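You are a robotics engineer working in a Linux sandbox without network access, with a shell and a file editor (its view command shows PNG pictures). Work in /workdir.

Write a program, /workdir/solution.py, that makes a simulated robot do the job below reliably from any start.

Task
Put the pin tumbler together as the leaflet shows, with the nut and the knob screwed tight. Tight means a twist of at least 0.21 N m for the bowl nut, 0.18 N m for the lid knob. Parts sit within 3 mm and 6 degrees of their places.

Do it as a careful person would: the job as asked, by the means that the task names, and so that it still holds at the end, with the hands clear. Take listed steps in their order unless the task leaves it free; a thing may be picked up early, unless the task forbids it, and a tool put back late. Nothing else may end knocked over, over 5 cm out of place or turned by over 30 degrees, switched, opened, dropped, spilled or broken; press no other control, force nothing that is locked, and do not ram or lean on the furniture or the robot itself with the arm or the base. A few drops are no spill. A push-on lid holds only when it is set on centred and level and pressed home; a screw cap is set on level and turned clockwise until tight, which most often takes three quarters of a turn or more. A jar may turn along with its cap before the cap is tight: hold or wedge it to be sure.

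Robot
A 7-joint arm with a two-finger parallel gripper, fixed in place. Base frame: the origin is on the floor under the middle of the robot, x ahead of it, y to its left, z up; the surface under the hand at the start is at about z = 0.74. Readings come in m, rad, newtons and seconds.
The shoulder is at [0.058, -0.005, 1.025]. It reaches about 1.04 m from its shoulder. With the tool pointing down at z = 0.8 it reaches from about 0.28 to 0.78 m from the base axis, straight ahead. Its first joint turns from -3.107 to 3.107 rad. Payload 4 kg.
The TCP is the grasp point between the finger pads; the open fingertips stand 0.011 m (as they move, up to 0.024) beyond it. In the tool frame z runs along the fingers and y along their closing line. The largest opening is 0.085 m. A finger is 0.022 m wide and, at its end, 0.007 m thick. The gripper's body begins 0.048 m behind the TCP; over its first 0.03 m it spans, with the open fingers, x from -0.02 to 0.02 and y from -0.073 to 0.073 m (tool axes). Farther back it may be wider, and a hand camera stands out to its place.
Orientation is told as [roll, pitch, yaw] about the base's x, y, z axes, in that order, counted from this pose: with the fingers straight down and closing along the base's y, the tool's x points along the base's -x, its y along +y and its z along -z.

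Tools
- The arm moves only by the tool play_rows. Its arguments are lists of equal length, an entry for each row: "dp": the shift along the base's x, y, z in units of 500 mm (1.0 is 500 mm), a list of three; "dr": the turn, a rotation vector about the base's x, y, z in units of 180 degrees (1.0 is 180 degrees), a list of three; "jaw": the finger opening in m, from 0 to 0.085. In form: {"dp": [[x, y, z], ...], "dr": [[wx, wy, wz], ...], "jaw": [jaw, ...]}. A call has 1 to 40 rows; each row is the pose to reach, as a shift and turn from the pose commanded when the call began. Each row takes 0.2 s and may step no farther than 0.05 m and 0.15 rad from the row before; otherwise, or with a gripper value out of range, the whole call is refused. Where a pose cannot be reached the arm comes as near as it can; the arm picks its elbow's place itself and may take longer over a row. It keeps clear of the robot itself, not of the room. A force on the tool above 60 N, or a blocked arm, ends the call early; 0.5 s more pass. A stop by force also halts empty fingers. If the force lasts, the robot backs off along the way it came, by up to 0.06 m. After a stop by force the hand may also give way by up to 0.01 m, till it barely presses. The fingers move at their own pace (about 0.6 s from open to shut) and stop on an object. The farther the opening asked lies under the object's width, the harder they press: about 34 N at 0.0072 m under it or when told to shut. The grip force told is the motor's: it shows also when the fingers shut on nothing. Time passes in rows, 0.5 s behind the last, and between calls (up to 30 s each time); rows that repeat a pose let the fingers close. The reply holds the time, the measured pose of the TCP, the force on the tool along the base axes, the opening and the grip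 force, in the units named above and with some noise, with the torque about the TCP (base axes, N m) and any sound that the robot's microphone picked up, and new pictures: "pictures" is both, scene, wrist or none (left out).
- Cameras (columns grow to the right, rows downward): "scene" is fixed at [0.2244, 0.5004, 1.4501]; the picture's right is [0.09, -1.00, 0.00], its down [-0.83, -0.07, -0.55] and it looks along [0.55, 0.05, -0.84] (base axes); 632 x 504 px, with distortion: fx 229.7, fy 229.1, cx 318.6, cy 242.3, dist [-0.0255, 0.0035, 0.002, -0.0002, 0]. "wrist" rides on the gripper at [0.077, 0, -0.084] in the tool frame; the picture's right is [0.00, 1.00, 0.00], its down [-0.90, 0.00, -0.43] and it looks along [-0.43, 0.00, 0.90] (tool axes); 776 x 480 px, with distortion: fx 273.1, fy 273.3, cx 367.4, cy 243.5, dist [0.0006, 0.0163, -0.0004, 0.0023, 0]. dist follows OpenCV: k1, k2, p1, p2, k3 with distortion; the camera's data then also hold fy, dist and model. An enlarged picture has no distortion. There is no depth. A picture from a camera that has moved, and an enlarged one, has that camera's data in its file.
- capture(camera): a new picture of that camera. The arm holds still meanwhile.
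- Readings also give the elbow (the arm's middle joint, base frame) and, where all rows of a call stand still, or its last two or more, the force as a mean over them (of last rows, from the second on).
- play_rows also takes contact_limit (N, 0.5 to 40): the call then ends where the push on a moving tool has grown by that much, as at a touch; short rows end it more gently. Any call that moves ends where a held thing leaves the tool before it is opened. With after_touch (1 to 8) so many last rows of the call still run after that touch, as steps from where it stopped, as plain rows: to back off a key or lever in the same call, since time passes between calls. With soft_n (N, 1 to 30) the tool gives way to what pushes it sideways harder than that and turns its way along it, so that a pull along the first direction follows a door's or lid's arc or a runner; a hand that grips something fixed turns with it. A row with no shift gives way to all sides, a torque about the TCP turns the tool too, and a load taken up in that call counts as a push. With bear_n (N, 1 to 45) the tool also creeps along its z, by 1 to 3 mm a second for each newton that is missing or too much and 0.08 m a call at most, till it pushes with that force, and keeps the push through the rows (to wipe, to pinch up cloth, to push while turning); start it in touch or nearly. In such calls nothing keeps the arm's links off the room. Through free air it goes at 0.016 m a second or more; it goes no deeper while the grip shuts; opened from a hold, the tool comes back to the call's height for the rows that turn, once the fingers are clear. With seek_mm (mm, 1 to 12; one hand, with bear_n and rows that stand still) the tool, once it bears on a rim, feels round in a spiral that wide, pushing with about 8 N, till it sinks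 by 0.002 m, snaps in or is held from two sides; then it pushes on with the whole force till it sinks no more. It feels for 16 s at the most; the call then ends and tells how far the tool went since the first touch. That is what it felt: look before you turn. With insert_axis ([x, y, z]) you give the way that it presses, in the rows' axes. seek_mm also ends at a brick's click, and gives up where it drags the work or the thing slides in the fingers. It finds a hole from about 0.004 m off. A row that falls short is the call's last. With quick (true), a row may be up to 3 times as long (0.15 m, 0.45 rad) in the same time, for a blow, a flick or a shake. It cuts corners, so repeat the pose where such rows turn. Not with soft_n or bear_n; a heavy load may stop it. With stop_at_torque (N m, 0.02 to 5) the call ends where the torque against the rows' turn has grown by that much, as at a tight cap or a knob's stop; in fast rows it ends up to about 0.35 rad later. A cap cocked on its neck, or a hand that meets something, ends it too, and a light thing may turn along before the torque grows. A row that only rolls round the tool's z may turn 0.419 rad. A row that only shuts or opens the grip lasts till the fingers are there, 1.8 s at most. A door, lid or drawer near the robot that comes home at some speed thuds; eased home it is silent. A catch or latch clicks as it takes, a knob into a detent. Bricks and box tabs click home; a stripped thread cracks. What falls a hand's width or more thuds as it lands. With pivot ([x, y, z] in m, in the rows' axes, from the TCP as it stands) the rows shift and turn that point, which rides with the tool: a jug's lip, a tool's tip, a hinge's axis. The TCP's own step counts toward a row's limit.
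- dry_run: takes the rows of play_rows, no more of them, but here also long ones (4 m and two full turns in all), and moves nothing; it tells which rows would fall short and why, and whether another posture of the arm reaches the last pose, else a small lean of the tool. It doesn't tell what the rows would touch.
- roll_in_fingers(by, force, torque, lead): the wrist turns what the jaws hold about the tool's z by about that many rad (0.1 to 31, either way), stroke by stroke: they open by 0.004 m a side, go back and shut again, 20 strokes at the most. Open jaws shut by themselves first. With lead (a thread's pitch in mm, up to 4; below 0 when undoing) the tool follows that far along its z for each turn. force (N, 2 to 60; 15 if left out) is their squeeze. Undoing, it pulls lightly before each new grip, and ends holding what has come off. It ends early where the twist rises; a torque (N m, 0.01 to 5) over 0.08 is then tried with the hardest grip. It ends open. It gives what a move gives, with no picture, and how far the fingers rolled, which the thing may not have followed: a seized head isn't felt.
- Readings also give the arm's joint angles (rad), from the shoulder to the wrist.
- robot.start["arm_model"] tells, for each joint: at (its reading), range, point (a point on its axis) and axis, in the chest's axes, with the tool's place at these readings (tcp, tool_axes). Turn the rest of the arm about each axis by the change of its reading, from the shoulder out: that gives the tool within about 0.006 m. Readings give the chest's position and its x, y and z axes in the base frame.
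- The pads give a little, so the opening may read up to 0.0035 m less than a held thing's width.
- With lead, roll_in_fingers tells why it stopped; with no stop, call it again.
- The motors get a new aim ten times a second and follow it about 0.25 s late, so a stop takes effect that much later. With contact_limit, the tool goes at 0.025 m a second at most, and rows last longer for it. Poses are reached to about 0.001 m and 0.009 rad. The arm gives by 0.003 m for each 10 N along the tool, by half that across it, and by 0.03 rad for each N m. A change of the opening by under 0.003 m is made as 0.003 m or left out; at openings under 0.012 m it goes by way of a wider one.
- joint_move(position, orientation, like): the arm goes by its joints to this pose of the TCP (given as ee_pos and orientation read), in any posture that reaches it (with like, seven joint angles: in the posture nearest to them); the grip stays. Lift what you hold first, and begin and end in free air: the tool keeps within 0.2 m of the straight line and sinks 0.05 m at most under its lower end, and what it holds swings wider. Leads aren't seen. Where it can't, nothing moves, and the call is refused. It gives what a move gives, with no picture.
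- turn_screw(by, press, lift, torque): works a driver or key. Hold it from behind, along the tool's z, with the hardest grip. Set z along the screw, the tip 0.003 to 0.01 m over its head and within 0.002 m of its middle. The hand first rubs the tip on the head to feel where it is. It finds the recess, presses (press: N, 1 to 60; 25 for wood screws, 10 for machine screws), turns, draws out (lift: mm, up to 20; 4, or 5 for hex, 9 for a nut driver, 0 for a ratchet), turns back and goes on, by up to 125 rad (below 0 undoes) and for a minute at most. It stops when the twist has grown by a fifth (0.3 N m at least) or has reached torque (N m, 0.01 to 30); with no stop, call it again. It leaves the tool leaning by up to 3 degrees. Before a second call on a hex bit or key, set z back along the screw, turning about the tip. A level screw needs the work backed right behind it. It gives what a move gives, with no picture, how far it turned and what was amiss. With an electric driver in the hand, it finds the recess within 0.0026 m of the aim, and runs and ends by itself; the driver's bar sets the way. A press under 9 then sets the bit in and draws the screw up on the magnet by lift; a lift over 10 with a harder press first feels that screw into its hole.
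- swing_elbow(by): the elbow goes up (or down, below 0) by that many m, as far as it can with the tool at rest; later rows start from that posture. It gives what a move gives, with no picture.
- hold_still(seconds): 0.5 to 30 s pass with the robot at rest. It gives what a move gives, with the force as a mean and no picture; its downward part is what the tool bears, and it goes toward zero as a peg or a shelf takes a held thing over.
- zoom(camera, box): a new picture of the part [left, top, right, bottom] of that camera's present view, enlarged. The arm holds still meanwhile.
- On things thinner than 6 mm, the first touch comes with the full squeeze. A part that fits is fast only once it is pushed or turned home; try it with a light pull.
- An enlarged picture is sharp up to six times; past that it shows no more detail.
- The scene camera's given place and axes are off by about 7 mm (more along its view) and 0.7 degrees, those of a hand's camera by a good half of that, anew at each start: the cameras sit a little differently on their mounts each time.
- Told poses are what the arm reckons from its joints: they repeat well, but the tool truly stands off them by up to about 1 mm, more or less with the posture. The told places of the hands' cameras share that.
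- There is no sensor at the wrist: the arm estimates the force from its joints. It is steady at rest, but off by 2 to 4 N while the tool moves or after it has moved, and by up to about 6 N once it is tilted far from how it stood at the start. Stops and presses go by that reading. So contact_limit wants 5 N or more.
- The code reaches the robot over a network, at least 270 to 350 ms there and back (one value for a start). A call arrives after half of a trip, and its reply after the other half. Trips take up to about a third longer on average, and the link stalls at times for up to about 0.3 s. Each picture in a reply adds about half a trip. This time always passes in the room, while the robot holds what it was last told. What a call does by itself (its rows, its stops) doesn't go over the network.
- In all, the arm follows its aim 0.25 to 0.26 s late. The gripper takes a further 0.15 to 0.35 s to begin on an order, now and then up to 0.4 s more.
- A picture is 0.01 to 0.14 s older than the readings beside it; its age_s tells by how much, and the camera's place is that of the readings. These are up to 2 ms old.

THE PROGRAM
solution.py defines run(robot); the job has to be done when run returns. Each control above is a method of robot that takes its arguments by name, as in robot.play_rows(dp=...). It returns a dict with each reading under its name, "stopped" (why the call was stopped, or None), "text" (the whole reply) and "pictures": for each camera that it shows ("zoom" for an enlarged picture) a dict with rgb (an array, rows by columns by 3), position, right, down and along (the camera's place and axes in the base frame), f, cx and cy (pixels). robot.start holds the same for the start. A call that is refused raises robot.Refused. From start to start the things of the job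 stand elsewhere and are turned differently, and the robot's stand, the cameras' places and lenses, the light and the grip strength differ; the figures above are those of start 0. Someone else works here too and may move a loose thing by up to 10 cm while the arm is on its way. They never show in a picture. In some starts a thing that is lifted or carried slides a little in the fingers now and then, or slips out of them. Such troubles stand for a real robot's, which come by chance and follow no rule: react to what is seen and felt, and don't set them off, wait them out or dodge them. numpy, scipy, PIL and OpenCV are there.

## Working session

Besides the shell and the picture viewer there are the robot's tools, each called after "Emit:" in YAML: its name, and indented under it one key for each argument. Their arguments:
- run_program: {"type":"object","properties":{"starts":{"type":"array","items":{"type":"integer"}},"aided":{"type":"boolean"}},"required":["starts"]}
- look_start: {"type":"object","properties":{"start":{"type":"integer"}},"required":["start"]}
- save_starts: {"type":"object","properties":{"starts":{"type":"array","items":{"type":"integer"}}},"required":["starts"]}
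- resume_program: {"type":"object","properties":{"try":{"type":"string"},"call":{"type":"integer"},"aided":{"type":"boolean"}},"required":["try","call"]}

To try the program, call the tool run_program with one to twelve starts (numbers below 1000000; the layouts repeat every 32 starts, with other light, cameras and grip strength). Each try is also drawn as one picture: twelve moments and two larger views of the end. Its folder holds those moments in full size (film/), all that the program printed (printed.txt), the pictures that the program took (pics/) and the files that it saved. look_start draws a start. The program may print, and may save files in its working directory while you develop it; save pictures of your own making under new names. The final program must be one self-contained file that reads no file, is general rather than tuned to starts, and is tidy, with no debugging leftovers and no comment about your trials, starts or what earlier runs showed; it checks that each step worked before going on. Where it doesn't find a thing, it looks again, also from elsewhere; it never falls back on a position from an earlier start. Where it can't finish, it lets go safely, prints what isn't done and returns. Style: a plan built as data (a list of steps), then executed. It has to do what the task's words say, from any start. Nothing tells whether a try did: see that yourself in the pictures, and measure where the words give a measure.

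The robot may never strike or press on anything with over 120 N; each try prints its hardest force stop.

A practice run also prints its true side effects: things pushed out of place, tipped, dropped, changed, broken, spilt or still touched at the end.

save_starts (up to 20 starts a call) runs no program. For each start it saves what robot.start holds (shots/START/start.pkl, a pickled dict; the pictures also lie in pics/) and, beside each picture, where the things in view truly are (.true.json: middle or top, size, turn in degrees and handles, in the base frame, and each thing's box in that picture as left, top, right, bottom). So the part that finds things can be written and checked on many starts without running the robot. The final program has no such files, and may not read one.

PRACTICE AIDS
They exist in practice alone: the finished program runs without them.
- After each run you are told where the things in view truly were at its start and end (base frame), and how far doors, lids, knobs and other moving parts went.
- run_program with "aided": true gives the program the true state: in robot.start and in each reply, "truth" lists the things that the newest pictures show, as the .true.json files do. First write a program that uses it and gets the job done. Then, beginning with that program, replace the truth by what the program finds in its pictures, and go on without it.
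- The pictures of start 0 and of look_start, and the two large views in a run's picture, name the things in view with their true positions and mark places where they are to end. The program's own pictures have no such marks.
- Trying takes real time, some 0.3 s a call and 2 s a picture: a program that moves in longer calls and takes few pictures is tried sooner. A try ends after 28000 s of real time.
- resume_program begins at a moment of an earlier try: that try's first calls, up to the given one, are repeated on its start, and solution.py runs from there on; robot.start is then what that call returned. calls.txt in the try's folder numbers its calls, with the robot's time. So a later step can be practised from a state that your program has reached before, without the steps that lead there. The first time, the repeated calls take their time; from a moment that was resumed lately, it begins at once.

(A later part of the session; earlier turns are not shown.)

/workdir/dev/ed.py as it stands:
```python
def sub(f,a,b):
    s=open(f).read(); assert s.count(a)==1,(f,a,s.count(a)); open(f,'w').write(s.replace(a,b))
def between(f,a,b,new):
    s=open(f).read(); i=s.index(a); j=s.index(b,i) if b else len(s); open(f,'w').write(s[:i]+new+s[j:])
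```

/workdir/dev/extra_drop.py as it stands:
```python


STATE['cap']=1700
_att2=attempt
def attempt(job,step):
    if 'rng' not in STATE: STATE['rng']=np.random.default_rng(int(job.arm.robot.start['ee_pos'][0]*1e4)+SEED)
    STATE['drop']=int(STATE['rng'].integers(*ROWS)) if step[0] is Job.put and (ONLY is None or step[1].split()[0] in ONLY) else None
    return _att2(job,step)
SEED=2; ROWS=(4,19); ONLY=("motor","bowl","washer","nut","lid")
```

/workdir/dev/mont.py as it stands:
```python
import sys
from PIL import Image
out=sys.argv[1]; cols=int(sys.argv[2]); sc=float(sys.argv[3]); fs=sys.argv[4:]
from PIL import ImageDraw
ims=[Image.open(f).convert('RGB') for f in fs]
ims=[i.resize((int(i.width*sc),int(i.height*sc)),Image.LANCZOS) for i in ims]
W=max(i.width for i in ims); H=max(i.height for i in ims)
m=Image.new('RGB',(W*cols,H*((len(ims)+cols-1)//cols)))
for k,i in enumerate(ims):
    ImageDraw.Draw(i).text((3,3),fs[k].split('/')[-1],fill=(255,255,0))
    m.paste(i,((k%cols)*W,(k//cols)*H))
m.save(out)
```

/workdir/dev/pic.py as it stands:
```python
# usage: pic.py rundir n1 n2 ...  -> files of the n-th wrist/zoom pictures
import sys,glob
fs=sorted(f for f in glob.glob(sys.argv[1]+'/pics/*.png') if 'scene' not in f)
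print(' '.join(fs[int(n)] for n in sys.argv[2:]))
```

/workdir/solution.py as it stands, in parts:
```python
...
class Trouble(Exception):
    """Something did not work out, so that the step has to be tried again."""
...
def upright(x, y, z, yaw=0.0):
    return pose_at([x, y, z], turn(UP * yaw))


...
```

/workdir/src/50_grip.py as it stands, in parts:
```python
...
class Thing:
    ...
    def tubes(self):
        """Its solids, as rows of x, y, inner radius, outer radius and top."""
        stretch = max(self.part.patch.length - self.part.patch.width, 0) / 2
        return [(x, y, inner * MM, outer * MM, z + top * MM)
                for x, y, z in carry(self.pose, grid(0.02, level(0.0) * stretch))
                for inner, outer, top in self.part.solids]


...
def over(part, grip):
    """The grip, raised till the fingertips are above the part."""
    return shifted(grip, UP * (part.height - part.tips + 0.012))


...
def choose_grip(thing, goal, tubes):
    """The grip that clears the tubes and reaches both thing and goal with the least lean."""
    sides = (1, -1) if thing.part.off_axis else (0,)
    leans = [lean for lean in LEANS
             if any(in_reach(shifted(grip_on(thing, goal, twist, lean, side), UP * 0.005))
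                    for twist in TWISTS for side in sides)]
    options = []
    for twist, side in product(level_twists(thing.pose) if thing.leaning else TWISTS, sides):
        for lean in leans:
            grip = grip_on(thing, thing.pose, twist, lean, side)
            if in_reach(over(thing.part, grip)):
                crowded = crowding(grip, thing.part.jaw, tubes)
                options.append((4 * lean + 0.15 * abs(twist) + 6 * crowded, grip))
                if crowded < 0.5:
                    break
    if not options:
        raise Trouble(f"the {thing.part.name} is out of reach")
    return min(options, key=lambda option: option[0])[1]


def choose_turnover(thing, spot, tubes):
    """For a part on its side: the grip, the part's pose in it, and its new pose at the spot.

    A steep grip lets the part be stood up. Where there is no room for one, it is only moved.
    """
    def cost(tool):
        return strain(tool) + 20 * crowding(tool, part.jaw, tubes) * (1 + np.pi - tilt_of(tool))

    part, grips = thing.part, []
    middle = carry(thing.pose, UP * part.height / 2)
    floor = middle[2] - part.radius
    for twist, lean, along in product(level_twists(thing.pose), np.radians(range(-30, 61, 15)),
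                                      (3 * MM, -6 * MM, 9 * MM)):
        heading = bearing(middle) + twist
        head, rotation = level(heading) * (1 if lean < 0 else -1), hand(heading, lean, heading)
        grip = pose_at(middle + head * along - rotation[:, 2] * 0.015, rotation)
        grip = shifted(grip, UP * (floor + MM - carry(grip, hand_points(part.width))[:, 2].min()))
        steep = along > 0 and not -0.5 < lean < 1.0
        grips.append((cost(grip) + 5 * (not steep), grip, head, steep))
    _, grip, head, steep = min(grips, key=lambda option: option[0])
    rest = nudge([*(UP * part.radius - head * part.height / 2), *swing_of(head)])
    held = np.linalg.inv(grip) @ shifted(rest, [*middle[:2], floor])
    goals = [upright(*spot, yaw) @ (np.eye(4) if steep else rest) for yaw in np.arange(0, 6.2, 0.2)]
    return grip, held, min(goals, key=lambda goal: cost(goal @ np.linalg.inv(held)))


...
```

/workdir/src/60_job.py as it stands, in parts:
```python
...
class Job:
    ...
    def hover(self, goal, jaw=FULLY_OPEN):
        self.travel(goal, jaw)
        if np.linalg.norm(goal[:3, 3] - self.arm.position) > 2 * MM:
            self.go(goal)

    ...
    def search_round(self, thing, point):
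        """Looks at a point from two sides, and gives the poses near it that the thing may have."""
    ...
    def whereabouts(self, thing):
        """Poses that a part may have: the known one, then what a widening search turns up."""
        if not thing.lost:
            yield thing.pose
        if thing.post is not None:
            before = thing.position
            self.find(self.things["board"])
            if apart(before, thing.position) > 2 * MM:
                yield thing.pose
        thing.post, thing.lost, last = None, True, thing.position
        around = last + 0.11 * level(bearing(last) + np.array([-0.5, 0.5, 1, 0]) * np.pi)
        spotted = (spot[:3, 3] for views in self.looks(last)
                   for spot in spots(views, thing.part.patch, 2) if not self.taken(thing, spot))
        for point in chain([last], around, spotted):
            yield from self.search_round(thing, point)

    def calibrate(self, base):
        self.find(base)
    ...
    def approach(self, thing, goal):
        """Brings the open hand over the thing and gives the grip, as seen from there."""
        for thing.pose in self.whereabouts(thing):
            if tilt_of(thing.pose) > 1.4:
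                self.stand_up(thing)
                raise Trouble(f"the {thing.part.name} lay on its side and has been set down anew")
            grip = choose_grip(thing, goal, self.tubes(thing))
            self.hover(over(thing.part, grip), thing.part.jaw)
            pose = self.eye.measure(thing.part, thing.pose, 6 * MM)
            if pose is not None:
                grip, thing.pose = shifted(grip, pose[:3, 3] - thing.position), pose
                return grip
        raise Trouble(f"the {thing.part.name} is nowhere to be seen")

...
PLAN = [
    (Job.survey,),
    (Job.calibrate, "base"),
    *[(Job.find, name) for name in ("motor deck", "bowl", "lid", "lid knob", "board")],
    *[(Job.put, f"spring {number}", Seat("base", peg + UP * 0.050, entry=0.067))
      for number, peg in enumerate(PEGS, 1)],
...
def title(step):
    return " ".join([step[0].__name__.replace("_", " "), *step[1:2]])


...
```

```bash
cd /workdir; for s in 5 12; do echo ==== $s; grep -v '   arm' runs/018_start$s/log.txt | grep -v CORR | awk '/STEP put motor/{f=1} f' | grep -v ' held ' | cut -c1-170; done
```

```text
==== 5
 180.2 STEP put motor deck
 186.7  measure #42 motor deck q 0.99 [259.1 480.2 740. ] yaw 35 tilt 0.0 off [-0.5  0.4  0. ] TRUE [259 480] foot 740 yaw 170 tilt 0
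 192.5  measure #43 motor deck q 0.99 [259.3 480.3 740. ] yaw 35 tilt 0.0 off [0.1 0.1 0. ] TRUE [259 480] foot 740 yaw 170 tilt 0
 198.5 DROP at row 2 of 4
 201.9 TROUBLE the motor deck has slipped out of the fingers
 201.9  measure #45 motor deck q 0.99 [509.4 410.1 800.1] yaw -0 tilt 0.0 off [ 0.5 -0.3  0.1] TRUE [509 410] foot 800 yaw 135 tilt 0
 201.9 STEP put bowl
 210.1  measure #46 bowl q 0.98 [398.1 766.  740. ] yaw 0 tilt 0.0 off [-0.   0.1  0. ] TRUE [398 766] foot 740 yaw -4 tilt 0
 215.2  measure #47 bowl q 0.91 [397.9 765.2 740. ] yaw 0 tilt 0.0 off [-0.1 -0.8  0. ] TRUE [398 765] foot 740 yaw -3 tilt 0
 215.2 DROP at row 4 of 9
 218.6 TROUBLE the bowl has slipped out of the fingers
 221.8 MOVED tumbler bowl [0.398, 0.765, 0.782] -3.0 -> [0.402, 0.765, 0.782] -2.0 tilt 0
 221.8  measure #48 motor deck q 1.00 [509.3 410.  800. ] yaw -0 tilt 0.0 off [-0.1 -0.1  0. ] TRUE [509 410] foot 800 yaw 135 tilt 0
 221.8  SEARCH #50 bowl at [397.9 765.2 740. ]
 229.4  SIGHT bowl q 0.97 [401.8 764.8 740. ] yaw 0 tilt 0.0 mid [401.8 764.8 782. ] TRUE [402 765] foot 740 yaw -2 tilt 0
 258.8  measure #51 bowl q 0.99 [401.3 764.5 740. ] yaw 0 tilt 0.0 off [-0.5 -0.3  0. ] TRUE [402 765] foot 740 yaw -2 tilt 0
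 264.0  measure #52 bowl q 0.97 [400.3 762.4 740. ] yaw 0 tilt 0.0 off [-1.  -2.1  0. ] TRUE [401 762] foot 740 yaw 0 tilt 0
 289.6  measure #57 bowl q 0.95 [509.9 410.3 831.8] yaw -5 tilt 0.0 off [ 0.4  0.2 -0.2] TRUE [510 410] foot 832 yaw -2 tilt 0
 289.6 STEP put washer
 298.2  measure #58 washer q 0.86 [552.1 145.3 754. ] yaw -53 tilt 0.0 off [-0.1  0.7  0. ] TRUE [552 145] foot 754 yaw -53 tilt 0
 302.5  measure #59 washer q 0.94 [552.3 145.4 754. ] yaw -53 tilt 0.0 off [0.3 0.1 0. ] TRUE [552 145] foot 754 yaw -53 tilt 1
 305.9 DROP at row 6 of 15
 308.8 TROUBLE the washer has slipped out of the fingers
 311.5 MOVED thick washer [0.552, 0.145, 0.757] -53.0 -> [0.541, 0.275, 0.742] 16.0 tilt 0
 311.5  measure #60 bowl q 0.99 [509.9 410.6 832. ] yaw -5 tilt 0.0 off [0.  0.4 0. ] TRUE [510 410] foot 832 yaw -2 tilt 0
 311.5  SEARCH #62 washer at [532. 270. 740.]
 317.7  SIGHT washer q 0.99 [540.8 274.8 740. ] yaw 0 tilt 0.0 mid [540.8 274.8 742.5] TRUE [541 275] foot 740 yaw 16 tilt 0
 346.4  measure #63 washer q 0.91 [540.6 275.  740. ] yaw 0 tilt 0.0 off [-0.2  0.2  0. ] TRUE [541 275] foot 740 yaw 16 tilt 0
 350.7  measure #64 washer q 0.74 [540.6 275.8 740. ] yaw 0 tilt 0.0 off [-0.   0.8  0. ] TRUE [541 275] foot 741 yaw 16 tilt 2
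 359.6  measure #65 bowl q 1.00 [509.8 410.4 832. ] yaw -5 tilt 0.0 off [-0.   0.1  0. ] TRUE [510 410] foot 832 yaw -2 tilt 0
 372.6  measure #69 washer q 0.89 [509.  410.7 894. ] yaw 132 tilt 0.0 off [-0.4  0.6  0. ] TRUE [509 411] foot 894 yaw 148 tilt 0
 372.6 STEP put nut
 381.0  measure #70 bowl nut q 0.89 [591.7  93.5 748. ] yaw -53 tilt 0.0 off [0.1 0.6 0. ] TRUE [591  93] foot 748 yaw -53 tilt 0
 385.5  measure #71 bowl nut q 0.92 [591.6  93.5 748. ] yaw -53 tilt 0.0 off [-0. -0.  0.] TRUE [591  93] foot 748 yaw -53 tilt 0
 388.8 DROP at row 4 of 15
 391.4 TROUBLE the bowl nut has slipped out of the fingers
 394.5 MOVED bowl nut [0.591, 0.093, 0.753] -53.0 -> [0.574, 0.209, 0.745] -8.0 tilt 0
 394.5  measure #72 bowl q 1.00 [510.2 410.8 832. ] yaw -5 tilt 0.0 off [0.3 0.5 0. ] TRUE [510 410] foot 832 yaw -2 tilt 0
 394.5  SEARCH #74 bowl nut at [562.4 206.8 740. ]
 401.2  SIGHT bowl nut q 0.96 [574.1 208.9 740. ] yaw 0 tilt 0.0 mid [574.1 208.9 745.5] TRUE [574 209] foot 740 yaw -8 tilt 0
 411.0  measure #75 bowl nut q 0.64 [573.9 209.4 740. ] yaw 0 tilt 0.0 off [-0.3  0.5  0. ] TRUE [574 209] foot 740 yaw -8 tilt 0
 415.8  measure #76 bowl nut q 0.84 [574.1 209.3 740. ] yaw 0 tilt 0.0 off [ 0.3 -0.1  0. ] TRUE [574 209] foot 740 yaw -8 tilt 0
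 421.9  measure #77 bowl q 0.99 [509.8 410.6 832. ] yaw -5 tilt 0.0 off [-0.1  0.3  0. ] TRUE [510 410] foot 832 yaw -2 tilt 0
 433.1  measure #81 bowl nut q 0.71 [509.1 410.1 907.5] yaw 6 tilt 0.0 off [-0.3 -0.1  0. ] TRUE [510 410] foot 908 yaw -2 tilt 0
 433.1 STEP tighten nut
 510.3  measure #82 bowl nut q 0.80 [510.  409.9 904.7] yaw 6 tilt 0.0 off [ 0.8 -0.2  0.2] TRUE [510 410] foot 904 yaw -173 tilt 0
 582.8  measure #83 bowl nut q 0.74 [509.6 410.2 900.9] yaw 6 tilt 0.0 off [0.5 0.2 0.3] TRUE [510 410] foot 900 yaw 16 tilt 0
 631.0  measure #84 bowl nut q 0.86 [510.2 411.2 900.5] yaw 6 tilt 0.0 off [ 1.1  1.1 -0.8] TRUE [509 410] foot 899 yaw -14 tilt 0
 649.4  measure #85 bowl nut q 0.85 [509.5 411.5 900. ] yaw 6 tilt 0.0 off [ 0.4  1.4 -0.3] TRUE [509 410] foot 899 yaw -16 tilt 0
 649.4 STEP put lid
 657.1  measure #86 lid q 0.88 [696.5 274.1 740. ] yaw 0 tilt 0.0 off [-0.5  0.5  0. ] TRUE [697 274] foot 740 yaw -125 tilt 0
 662.1  measure #87 lid q 0.91 [696.6 274.1 740. ] yaw 0 tilt 0.0 off [ 0.2 -0.1  0. ] TRUE [697 274] foot 740 yaw -125 tilt 0
 665.4 DROP at row 5 of 10
 668.1 TROUBLE the lid has slipped out of the fingers
 670.2 MOVED tumbler lid [0.697, 0.274, 0.751] -125.0 -> [0.682, 0.239, 0.751] -162.0 tilt 180
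 670.2  measure #88 bowl q 1.00 [509.3 410.9 832. ] yaw -5 tilt 0.0 off [-0.6  0.6  0. ] TRUE [509 411] foot 832 yaw -3 tilt 0
 670.2  SEARCH #90 lid at [565.6 367.7 740. ]
 676.1  SEARCH #92 lid at [630.3 278.8 740. ]
 712.4  SIGHT lid q 0.73 [681.9 239.2 748. ] yaw -0 tilt 0.0 mid [681.9 239.2 759. ] TRUE [682 239] foot 740 yaw -162 tilt 180
 747.8  measure #93 lid q 0.29 None off None TRUE [682 239] foot 740 yaw -162 tilt 180
 747.8  SEARCH #95 lid at [500.9 456.7 740. ]
 756.5  SEARCH #97 lid at [476.6 303.  740. ]
 792.8  SEARCH #99 lid at [654.5 432.4 740. ]
 861.7  SEARCH #102 lid at [682.5 237.3 740. ]
 867.9  SIGHT lid q 0.65 [786.9 350.4 818. ] yaw -1 tilt 51.5 mid [792.2 357.1 824.8] TRUE [682 239] foot 740 yaw -162 tilt 180
 867.9 TROUBLE the lid is out of reach
 887.2  measure #103 bowl q 1.00 [509.5 410.8 832. ] yaw -5 tilt 0.0 off [-0.3  0.5  0. ] TRUE [509 411] foot 832 yaw -3 tilt 0
 887.2  SEARCH #105 lid at [786.9 350.4 818. ]
 894.8  SEARCH #107 lid at [834.6 251.3 818. ]
 919.0  SEARCH #109 lid at [739.1 449.5 818. ]
 939.5  SEARCH #111 lid at [687.8 302.6 818. ]
 960.7  SIGHT lid q 0.73 [682.2 239.3 748. ] yaw 0 tilt 0.0 mid [682.2 239.3 759. ] TRUE [682 239] foot 740 yaw -162 tilt 180
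 980.5  measure #112 lid q 0.35 None off None TRUE [682 239] foot 740 yaw -162 tilt 180
 980.5  SEARCH #114 lid at [885.9 398.1 818. ]
1009.2  SEARCH #117 lid at [682.2 238.4 740. ]
1015.7  SIGHT lid q 0.65 [785.9 350.3 819.2] yaw -1 tilt 51.7 mid [791.3 357.  826. ] TRUE [682 239] foot 740 yaw -162 tilt 180
1015.7 TROUBLE the lid is out of reach
1033.2  measure #118 bowl q 1.00 [509.1 410.8 832. ] yaw -5 tilt 0.0 off [-0.8  0.5  0. ] TRUE [509 411] foot 832 yaw -3 tilt 0
1033.2  SEARCH #120 lid at [785.9 350.3 819.2]
1040.9  SIGHT lid q 0.78 [682.2 239.8 748. ] yaw 0 tilt 0.0 mid [682.2 239.8 759. ] TRUE [682 239] foot 740 yaw -162 tilt 180
1063.1  measure #121 lid q 0.30 None off None TRUE [682 239] foot 740 yaw -162 tilt 180
1063.1  SEARCH #123 lid at [833.7 251.2 819.2]
1072.2  SEARCH #125 lid at [738.1 449.3 819.2]
1094.8  SEARCH #127 lid at [686.9 302.5 819.2]
1117.5  SIGHT lid q 0.73 [682.2 239.4 748. ] yaw 0 tilt 0.0 mid [682.2 239.4 759. ] TRUE [682 239] foot 740 yaw -162 tilt 180
1138.5  measure #128 lid q 0.31 None off None TRUE [682 239] foot 740 yaw -162 tilt 180
1138.5  SEARCH #130 lid at [885.  398.1 819.2]
1168.6  SEARCH #133 lid at [682.  238.8 740. ]
1175.2  SIGHT lid q 0.73 [682.  239.2 748. ] yaw 0 tilt 0.0 mid [682.  239.2 759. ] TRUE [682 239] foot 740 yaw -162 tilt 180
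1198.1  measure #134 lid q 0.32 None off None TRUE [682 239] foot 740 yaw -162 tilt 180
1211.7  SEARCH #138 lid at [680.6 238.4 740. ]
1238.6  SEARCH #141 lid at [682.3 243.  740. ]
1245.1  SIGHT lid q 0.70 [682.1 239.4 748. ] yaw 0 tilt 0.0 mid [682.1 239.4 759. ] TRUE [682 239] foot 740 yaw -162 tilt 180
1267.0  measure #142 lid q 0.32 None off None TRUE [682 239] foot 740 yaw -162 tilt 180
1280.7  SEARCH #146 lid at [684.2 242.1 740. ]
1286.1  SIGHT lid q 0.65 [683.4 238.6 738.1] yaw -0 tilt 6.8 mid [682.2 239.1 749. ] TRUE [682 239] foot 740 yaw -162 tilt 180
1308.2  measure #147 lid q 0.35 None off None TRUE [682 239] foot 740 yaw -162 tilt 180
1315.4  SEARCH #150 lid at [685.1 239.5 740. ]
1321.9  SIGHT lid q 0.67 [681.8 240.9 737.2] yaw -0 tilt 6.9 mid [681.7 239.6 748.1] TRUE [682 239] foot 740 yaw -162 tilt 180
1345.1  measure #151 lid q 0.37 None off None TRUE [682 239] foot 740 yaw -162 tilt 180
1352.2  SEARCH #154 lid at [677.9 618.8 740. ]
1360.5 TROUBLE the lid is nowhere to be seen
1380.2  measure #155 bowl q 1.00 [509.  410.9 832. ] yaw -5 tilt 0.0 off [-0.9  0.6  0. ] TRUE [509 411] foot 832 yaw -3 tilt 0
1380.2  SEARCH #157 lid at [681.8 240.9 737.2]
1386.9  SEARCH #159 lid at [721.6 138.3 737.2]
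1411.0  SIGHT lid q 0.68 [682.1 238.9 748. ] yaw 0 tilt 0.0 mid [682.1 238.9 759. ] TRUE [682 239] foot 740 yaw -162 tilt 180
1430.3  measure #160 lid q 0.30 None off None TRUE [682 239] foot 740 yaw -162 tilt 180
1430.3  SEARCH #162 lid at [642.1 343.5 737.2]
1438.4  SIGHT lid q 0.78 [681.7 239.3 748. ] yaw 0 tilt 0.0 mid [681.7 239.3 759. ] TRUE [682 239] foot 740 yaw -162 tilt 180
1474.2  measure #163 lid q 0.27 None off None TRUE [682 239] foot 740 yaw -162 tilt 180
1474.2  SEARCH #165 lid at [579.3 201.2 737.2]
1482.3  SEARCH #167 lid at [784.4 280.7 737.2]
1521.2  SEARCH #170 lid at [682.2 239.1 740. ]
1526.8  SIGHT lid q 0.73 [682.  239.3 748. ] yaw 0 tilt 0.0 mid [682.  239.3 759. ] TRUE [682 239] foot 740 yaw -162 tilt 180
1549.4  measure #171 lid q 0.34 None off None TRUE [682 239] foot 740 yaw -162 tilt 180
1562.7  SEARCH #175 lid at [680.4 241.  740. ]
1568.6  SIGHT lid q 0.62 [682.3 240.2 739.3] yaw 0 tilt 5.9 mid [682.  239.1 750.2] TRUE [682 239] foot 740 yaw -162 tilt 180
1590.3  measure #176 lid q 0.43 None off None TRUE [682 239] foot 740 yaw -162 tilt 180
1597.3  SEARCH #179 lid at [681.8 242.8 740. ]
1604.0  SIGHT lid q 0.63 [682.3 240.8 737.1] yaw -0 tilt 6.9 mid [682.1 239.4 748. ] TRUE [682 239] foot 740 yaw -162 tilt 180
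1625.8  measure #180 lid q 0.35 None off None TRUE [682 239] foot 740 yaw -162 tilt 180
1640.2  SEARCH #184 lid at [683.8 242.4 740. ]
1664.9  SEARCH #187 lid at [684.9 238.8 740. ]
1671.3  SIGHT lid q 0.67 [683.8 239.1 737.7] yaw -0 tilt 7.3 mid [682.4 239.3 748.6] TRUE [682 239] foot 740 yaw -162 tilt 180
1691.3  measure #188 lid q 0.40 None off None TRUE [682 239] foot 740 yaw -162 tilt 180
1698.9  SEARCH #191 lid at [678.3 618.2 740. ]
==== 12
 178.7 STEP put motor deck
 185.3  measure #43 motor deck q 1.00 [311.2 468.8 740. ] yaw -14 tilt 0.0 off [ 0.3 -0.2  0. ] TRUE [311 469] foot 740 yaw 121 tilt 0
 190.9  measure #44 motor deck q 0.99 [311.6 469.1 740. ] yaw -14 tilt 0.0 off [0.3 0.3 0. ] TRUE [311 469] foot 740 yaw 121 tilt 0
 190.9 DROP at row 4 of 6
 194.0 TROUBLE the motor deck has slipped out of the fingers
 197.0  measure #45 base q 0.92 [614.6 375.  740. ] yaw -1 tilt 0.0 off [-0.4  0.3  0. ] TRUE [615 375] foot 740 yaw -45 tilt 0
 197.0  SEARCH #47 motor deck at [311.6 469.1 740. ]
 203.8  SIGHT motor deck q 0.99 [312.2 468.5 740. ] yaw -15 tilt 0.0 mid [312.2 468.5 815.5] TRUE [312 469] foot 740 yaw 121 tilt 0
 222.2  measure #48 motor deck q 1.00 [312.4 468.1 740. ] yaw -15 tilt 0.0 off [ 0.3 -0.4  0. ] TRUE [312 469] foot 740 yaw 121 tilt 0
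 227.7  measure #49 motor deck q 1.00 [312.3 468.3 740. ] yaw -15 tilt 0.0 off [-0.1  0.2  0. ] TRUE [312 469] foot 740 yaw 121 tilt 0
 247.7  measure #53 motor deck q 0.99 [614.7 373.8 800.2] yaw -1 tilt 0.0 off [-0.3 -0.8  0.2] TRUE [615 374] foot 800 yaw 135 tilt 0
 247.7 STEP put bowl
 255.2  measure #54 bowl q 0.99 [486.4 618.8 740. ] yaw 0 tilt 0.0 off [ 0.2 -0.6  0. ] TRUE [486 620] foot 740 yaw -86 tilt 0
 260.0  measure #55 bowl q 0.94 [486.6 620.4 740. ] yaw 0 tilt 0.0 off [0.2 1.6 0. ] TRUE [486 621] foot 740 yaw -85 tilt 0
 263.2 DROP at row 0 of 11
 264.9 TROUBLE the bowl has slipped out of the fingers
 268.1 MOVED tumbler bowl [0.486, 0.621, 0.782] -85.0 -> [0.476, 0.618, 0.782] -84.0 tilt 0
 268.1  measure #56 motor deck q 1.00 [614.7 374.1 800. ] yaw -1 tilt 0.0 off [0.  0.2 0. ] TRUE [615 374] foot 800 yaw 135 tilt 0
 268.1  SEARCH #58 bowl at [486.7 599.4 740. ]
 273.6  SIGHT bowl q 0.99 [475.7 617.4 740. ] yaw 0 tilt 0.0 mid [475.7 617.4 782. ] TRUE [476 618] foot 740 yaw -84 tilt 0
 301.7  measure #59 bowl q 0.99 [476.3 617.6 740. ] yaw 0 tilt 0.0 off [0.6 0.2 0. ] TRUE [476 618] foot 740 yaw -84 tilt 0
 306.7  measure #60 bowl q 0.92 [476.2 617.6 740. ] yaw 0 tilt 0.0 off [-0. -0.  0.] TRUE [476 617] foot 740 yaw -84 tilt 0
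 309.2 TROUBLE the bowl has slipped out of the fingers
 313.2  measure #61 motor deck q 1.00 [614.7 374.2 800. ] yaw -1 tilt 0.0 off [-0.   0.3  0. ] TRUE [615 374] foot 800 yaw 135 tilt 0
 313.2  SEARCH #63 bowl at [476.2 617.6 740. ]
 319.2  SIGHT bowl q 0.99 [476.9 613.4 740. ] yaw 0 tilt 0.0 mid [476.9 613.4 782. ] TRUE [477 614] foot 740 yaw -83 tilt 0
 346.1  measure #64 bowl q 0.99 [477.2 613.3 740. ] yaw 0 tilt 0.0 off [ 0.3 -0.2  0. ] TRUE [477 614] foot 740 yaw -83 tilt 0
 351.3  measure #65 bowl q 0.98 [476.6 610.1 740. ] yaw 0 tilt 0.0 off [-0.6 -3.2  0. ] TRUE [476 611] foot 740 yaw -86 tilt 0
 375.6  measure #69 bowl q 0.97 [614.3 374.  832.1] yaw -23 tilt 0.0 off [-0.4  0.1  0.1] TRUE [614 375] foot 832 yaw -108 tilt 0
 375.6 STEP put washer
 383.8  measure #70 washer q 0.94 [648.2 134.3 754. ] yaw -39 tilt 0.0 off [ 0.4 -0.1  0. ] TRUE [648 135] foot 754 yaw -39 tilt 0
 387.9  measure #71 washer q 0.90 [647.9 133.7 754. ] yaw -39 tilt 0.0 off [-0.2 -0.7  0. ] TRUE [648 134] foot 754 yaw -39 tilt 2
 391.1 DROP at row 8 of 12
 394.3 TROUBLE the washer has slipped out of the fingers
 396.5  measure #72 bowl q 1.00 [614.4 374.6 832. ] yaw -23 tilt 0.0 off [0.1 0.7 0. ] TRUE [614 375] foot 832 yaw -108 tilt 0
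 396.5  SEARCH #74 washer at [622.7 314.9 740. ]
 402.0  SIGHT washer q 0.64 [595.4 332.3 836.3] yaw 0 tilt 0.0 mid [595.4 332.3 838.8] TRUE [596 333] foot 836 yaw 16 tilt 0
 429.2  measure #75 washer q 0.76 [596.1 331.8 836.3] yaw 0 tilt 0.0 off [ 0.8 -0.5  0. ] TRUE [596 332] foot 836 yaw 15 tilt 2
 431.7 TROUBLE the fingers do not get round the washer
 435.7  measure #76 bowl q 1.00 [615.  373.7 832. ] yaw -23 tilt 0.0 off [ 0.7 -0.3  0. ] TRUE [615 374] foot 832 yaw -109 tilt 0
 435.7  SEARCH #78 washer at [596.1 331.8 836.3]
 441.2  SIGHT washer q 0.69 [595.7 331.5 837.1] yaw 0 tilt 9.4 mid [596.1 331.4 839.6] TRUE [596 332] foot 836 yaw 15 tilt 0
 476.1  measure #79 bowl q 1.00 [615.5 375.1 832. ] yaw -23 tilt 0.0 off [1.2 1.1 0. ] TRUE [615 375] foot 832 yaw -108 tilt 0
 476.1  SEARCH #81 washer at [595.7 331.5 837.1]
 481.5  SIGHT washer q 0.66 [599.7 330.4 833.6] yaw 2 tilt 36.6 mid [598.5 331.3 835.6] TRUE [597 333] foot 836 yaw 16 tilt 0
 513.3  measure #82 washer q 0.46 None off None TRUE [597 333] foot 836 yaw 16 tilt 0
 513.3  SEARCH #84 washer at [653.6 238.  837.1]
 521.9  SEARCH #86 washer at [537.8 425.  837.1]
 545.8  SEARCH #88 washer at [502.1 273.6 837.1]
 574.0  SEARCH #90 washer at [689.2 389.4 837.1]
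 599.4  SIGHT washer q 0.74 [596.7 332.1 837. ] yaw 1 tilt 14.5 mid [596.1 332.  839.4] TRUE [596 332] foot 836 yaw 16 tilt 0
 627.1  measure #91 washer q 0.61 [597.8 331.6 836.8] yaw 1 tilt 14.5 off [ 1.  -0.5 -0.2] TRUE [596 332] foot 836 yaw 16 tilt 1
 629.6 TROUBLE the fingers do not get round the washer
 634.4  measure #92 bowl q 1.00 [614.2 373.5 832. ] yaw -23 tilt 0.0 off [-0.1 -0.5  0. ] TRUE [614 374] foot 832 yaw -109 tilt 0
 634.4  SEARCH #94 washer at [597.8 331.6 836.8]
 640.0  SIGHT washer q 0.69 [595.  331.8 837.2] yaw 0 tilt 0.0 mid [595.  331.8 839.7] TRUE [595 332] foot 836 yaw 14 tilt 0
 668.5  measure #95 washer q 0.85 [595.4 331.8 837.2] yaw 0 tilt 0.0 off [0.4 0.  0. ] TRUE [595 332] foot 836 yaw 14 tilt 0
 670.8 TROUBLE the fingers do not get round the washer
 674.8  measure #96 bowl q 1.00 [614.8 373.4 832. ] yaw -23 tilt 0.0 off [ 0.5 -0.6  0. ] TRUE [615 374] foot 832 yaw -110 tilt 0
 674.8  SEARCH #98 washer at [595.4 331.8 837.2]
 680.5  SIGHT washer q 0.66 [595.  332.  837.6] yaw 0 tilt 0.0 mid [595.  332.  840.1] TRUE [595 332] foot 836 yaw 14 tilt 0
 708.6  measure #99 washer q 0.85 [595.4 332.3 837.6] yaw 0 tilt 0.0 off [0.4 0.3 0. ] TRUE [595 332] foot 836 yaw 14 tilt 0
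 711.1 TROUBLE the fingers do not get round the washer
 715.2  measure #100 bowl q 1.00 [615.  373.4 832. ] yaw -23 tilt 0.0 off [ 0.8 -0.6  0. ] TRUE [615 373] foot 832 yaw -110 tilt 0
 715.2  SEARCH #102 washer at [595.4 332.3 837.6]
 720.6  SIGHT washer q 0.64 [594.9 332.1 836.5] yaw 1 tilt 0.0 mid [594.9 332.1 839. ] TRUE [595 332] foot 836 yaw 13 tilt 0
 748.8  measure #103 washer q 0.78 [594.9 331.9 836.5] yaw 1 tilt 0.0 off [-0.1 -0.2  0. ] TRUE [595 332] foot 836 yaw 13 tilt 0
 751.1 TROUBLE the fingers do not get round the washer
 751.1 STEP stand clear
 755.7 END
```

```bash
cd /workdir; awk '$1>=428 && $1<=433 || $1>=626&&$1<=631 || $1>=668&&$1<=671' runs/018_start12/log.txt | cut -c1-260; python3 dev/mont.py pics/a.png 2 0.8 $(python3 dev/pic.py runs/018_start12 73 74 75 95)
```

```text
 429.2    arm [597.9 334.  892.2] lean 1 tw -0.0 F [-0.7, 0.9, 15.8] Tz -0.08 op 49.0 q [-0.5  0.4  1.3 -0.2] miss [ 2.5  1.7 12.1] 1.4 
 429.2  measure #75 washer q 0.76 [596.1 331.8 836.3] yaw 0 tilt 0.0 off [ 0.8 -0.5  0. ] TRUE [596 332] foot 836 yaw 15 tilt 2
 431.7    arm [599.3 331.6 890. ] lean 2 tw 0.0 F [-0.6, 2.0, 5.3] Tz -0.07 op 47.9 q [-0.4  0.4  1.3 -0.2] miss [ 3.2 -0.2 29.9] 2.1 stopped in row 4: the force on the tool changed by as much as was asked; the commanded pose now lies on the ro
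 431.7 TROUBLE the fingers do not get round the washer
 627.1    arm [590.9 334.4 899.8] lean 15 tw -0.3 F [-8.2, 0.9, 25.0] Tz 0.00 op 49.7 q [-0.3  0.4  0.9 -0.7] miss [ 0.   3.5 19.7] 1.0 stops so far: 1
 627.1  measure #91 washer q 0.61 [597.8 331.6 836.8] yaw 1 tilt 14.5 off [ 1.  -0.5 -0.2] TRUE [596 332] foot 836 yaw 16 tilt 1
 629.6    arm [591.  335.2 898.7] lean 15 tw -0.3 F [-2.5, 4.0, 3.4] Tz -0.11 op 46.8 q [-0.3  0.4  0.9 -0.7] miss [-0.9  4.8 38.8] 1.7 stops so far: 1 | stopped in row 4: the force on the tool changed by as much as was asked; the commanded pose now lies on th
 629.6 TROUBLE the fingers do not get round the washer
 668.5    arm [597.2 333.6 893.4] lean 1 tw -0.0 F [-1.8, 1.8, 16.6] Tz 0.09 op 49.0 q [-0.4  0.4  1.3 -0.2] miss [ 2.2  1.8 12.4] 1.2 stops so far: 1
 668.5  measure #95 washer q 0.85 [595.4 331.8 837.2] yaw 0 tilt 0.0 off [0.4 0.  0. ] TRUE [595 332] foot 836 yaw 14 tilt 0
 670.8    arm [595.7 335.1 892.3] lean 1 tw -0.0 F [-3.2, 2.9, 4.5] Tz -0.01 op 47.9 q [-0.4  0.4  1.3 -0.2] miss [ 0.3  3.3 31.3] 1.2 stops so far: 1 | stopped in row 4: the force on the tool changed by as much as was asked; the commanded pose now lies on the
 670.8 TROUBLE the fingers do not get round the washer
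```

View /workdir/pics/a.png

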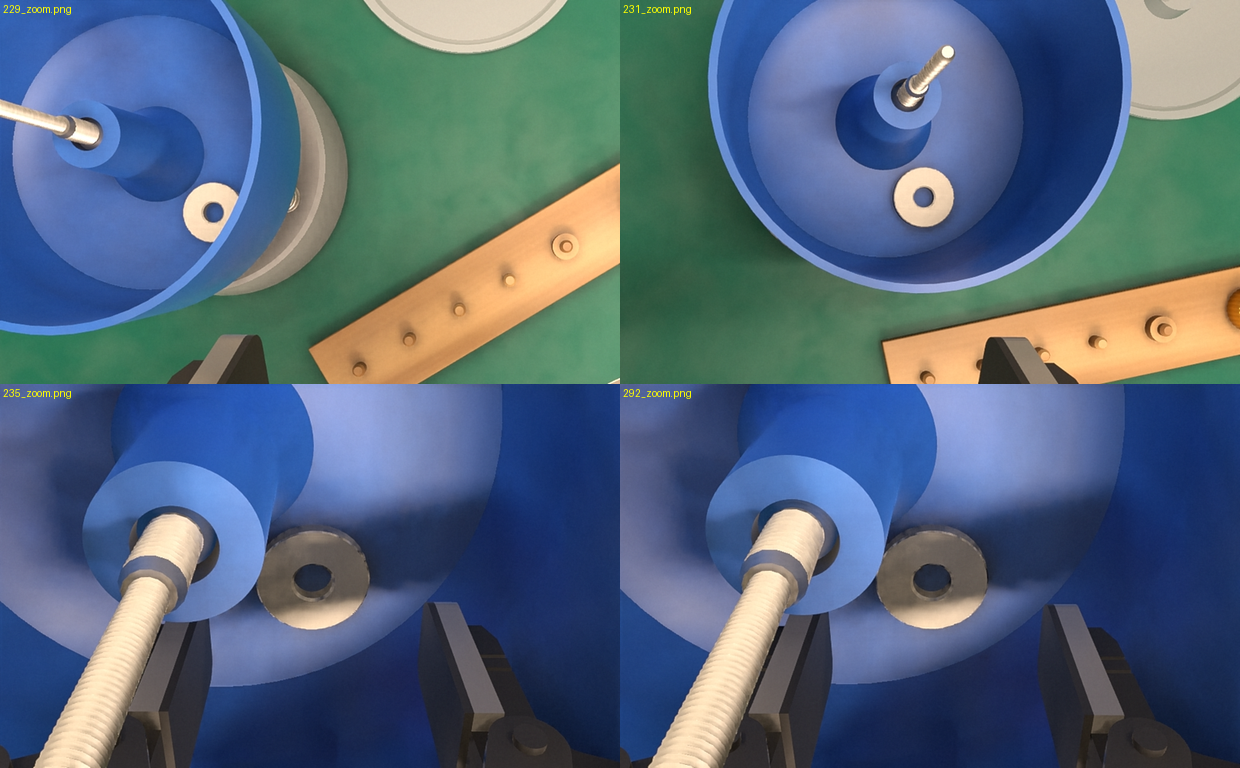

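```bash
cd /workdir; python3 - <<'E'
exec(open('dev/ed.py').read())
sub('src/50_grip.py','''    """The grip that clears the tubes and reaches both thing and goal with the least lean."""''',
 '''    """The grip that clears the tubes and reaches thing and goal with the least lean, or None."""''')
sub('src/50_grip.py','''    if not options:
        raise Trouble(f"the {thing.part.name} is out of reach")
    return min(options, key=lambda option: option[0])[1]
''','''    return min(options, key=lambda option: option[0])[1] if options else None
''')
sub('src/60_job.py','''            grip = choose_grip(thing, goal, self.tubes(thing))
            self.hover(over(thing.part, grip), thing.part.jaw)
''','''            grip = choose_grip(thing, goal, self.tubes(thing))
            if grip is None:
                continue
            self.hover(over(thing.part, grip), thing.part.jaw)
''')
sub('src/60_job.py','''                return grip
        raise Trouble(f"the {thing.part.name} is nowhere to be seen")''','''                return grip
        raise Trouble(f"the {thing.part.name} is not to be found within reach")''')
sub('src/60_job.py','''            yield from self.search_round(thing, point)
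''','''            yield from self.search_round(thing, point)
        thing.pose = upright(*last)
''')
E
cat > dev/extra_springs.py <<'E'

del PLAN[11:-1]
E
sed -i 's/^SEED=.*/SEED=3; ROWS=(3,11); ONLY=("spring",)/' dev/extra_drop.py
cat src/*.py dev/log.py dev/extra_drop.py dev/extra_springs.py > solution.py; cd /tmp && python3 -c "
exec(open('/workdir/solution.py').read()); print([title(s) for s in PLAN])"
```

```text
['survey', 'calibrate base', 'find motor deck', 'find bowl', 'find lid', 'find lid knob', 'find board', 'put spring 1', 'put spring 2', 'put spring 3', 'put spring 4', 'stand clear']
```

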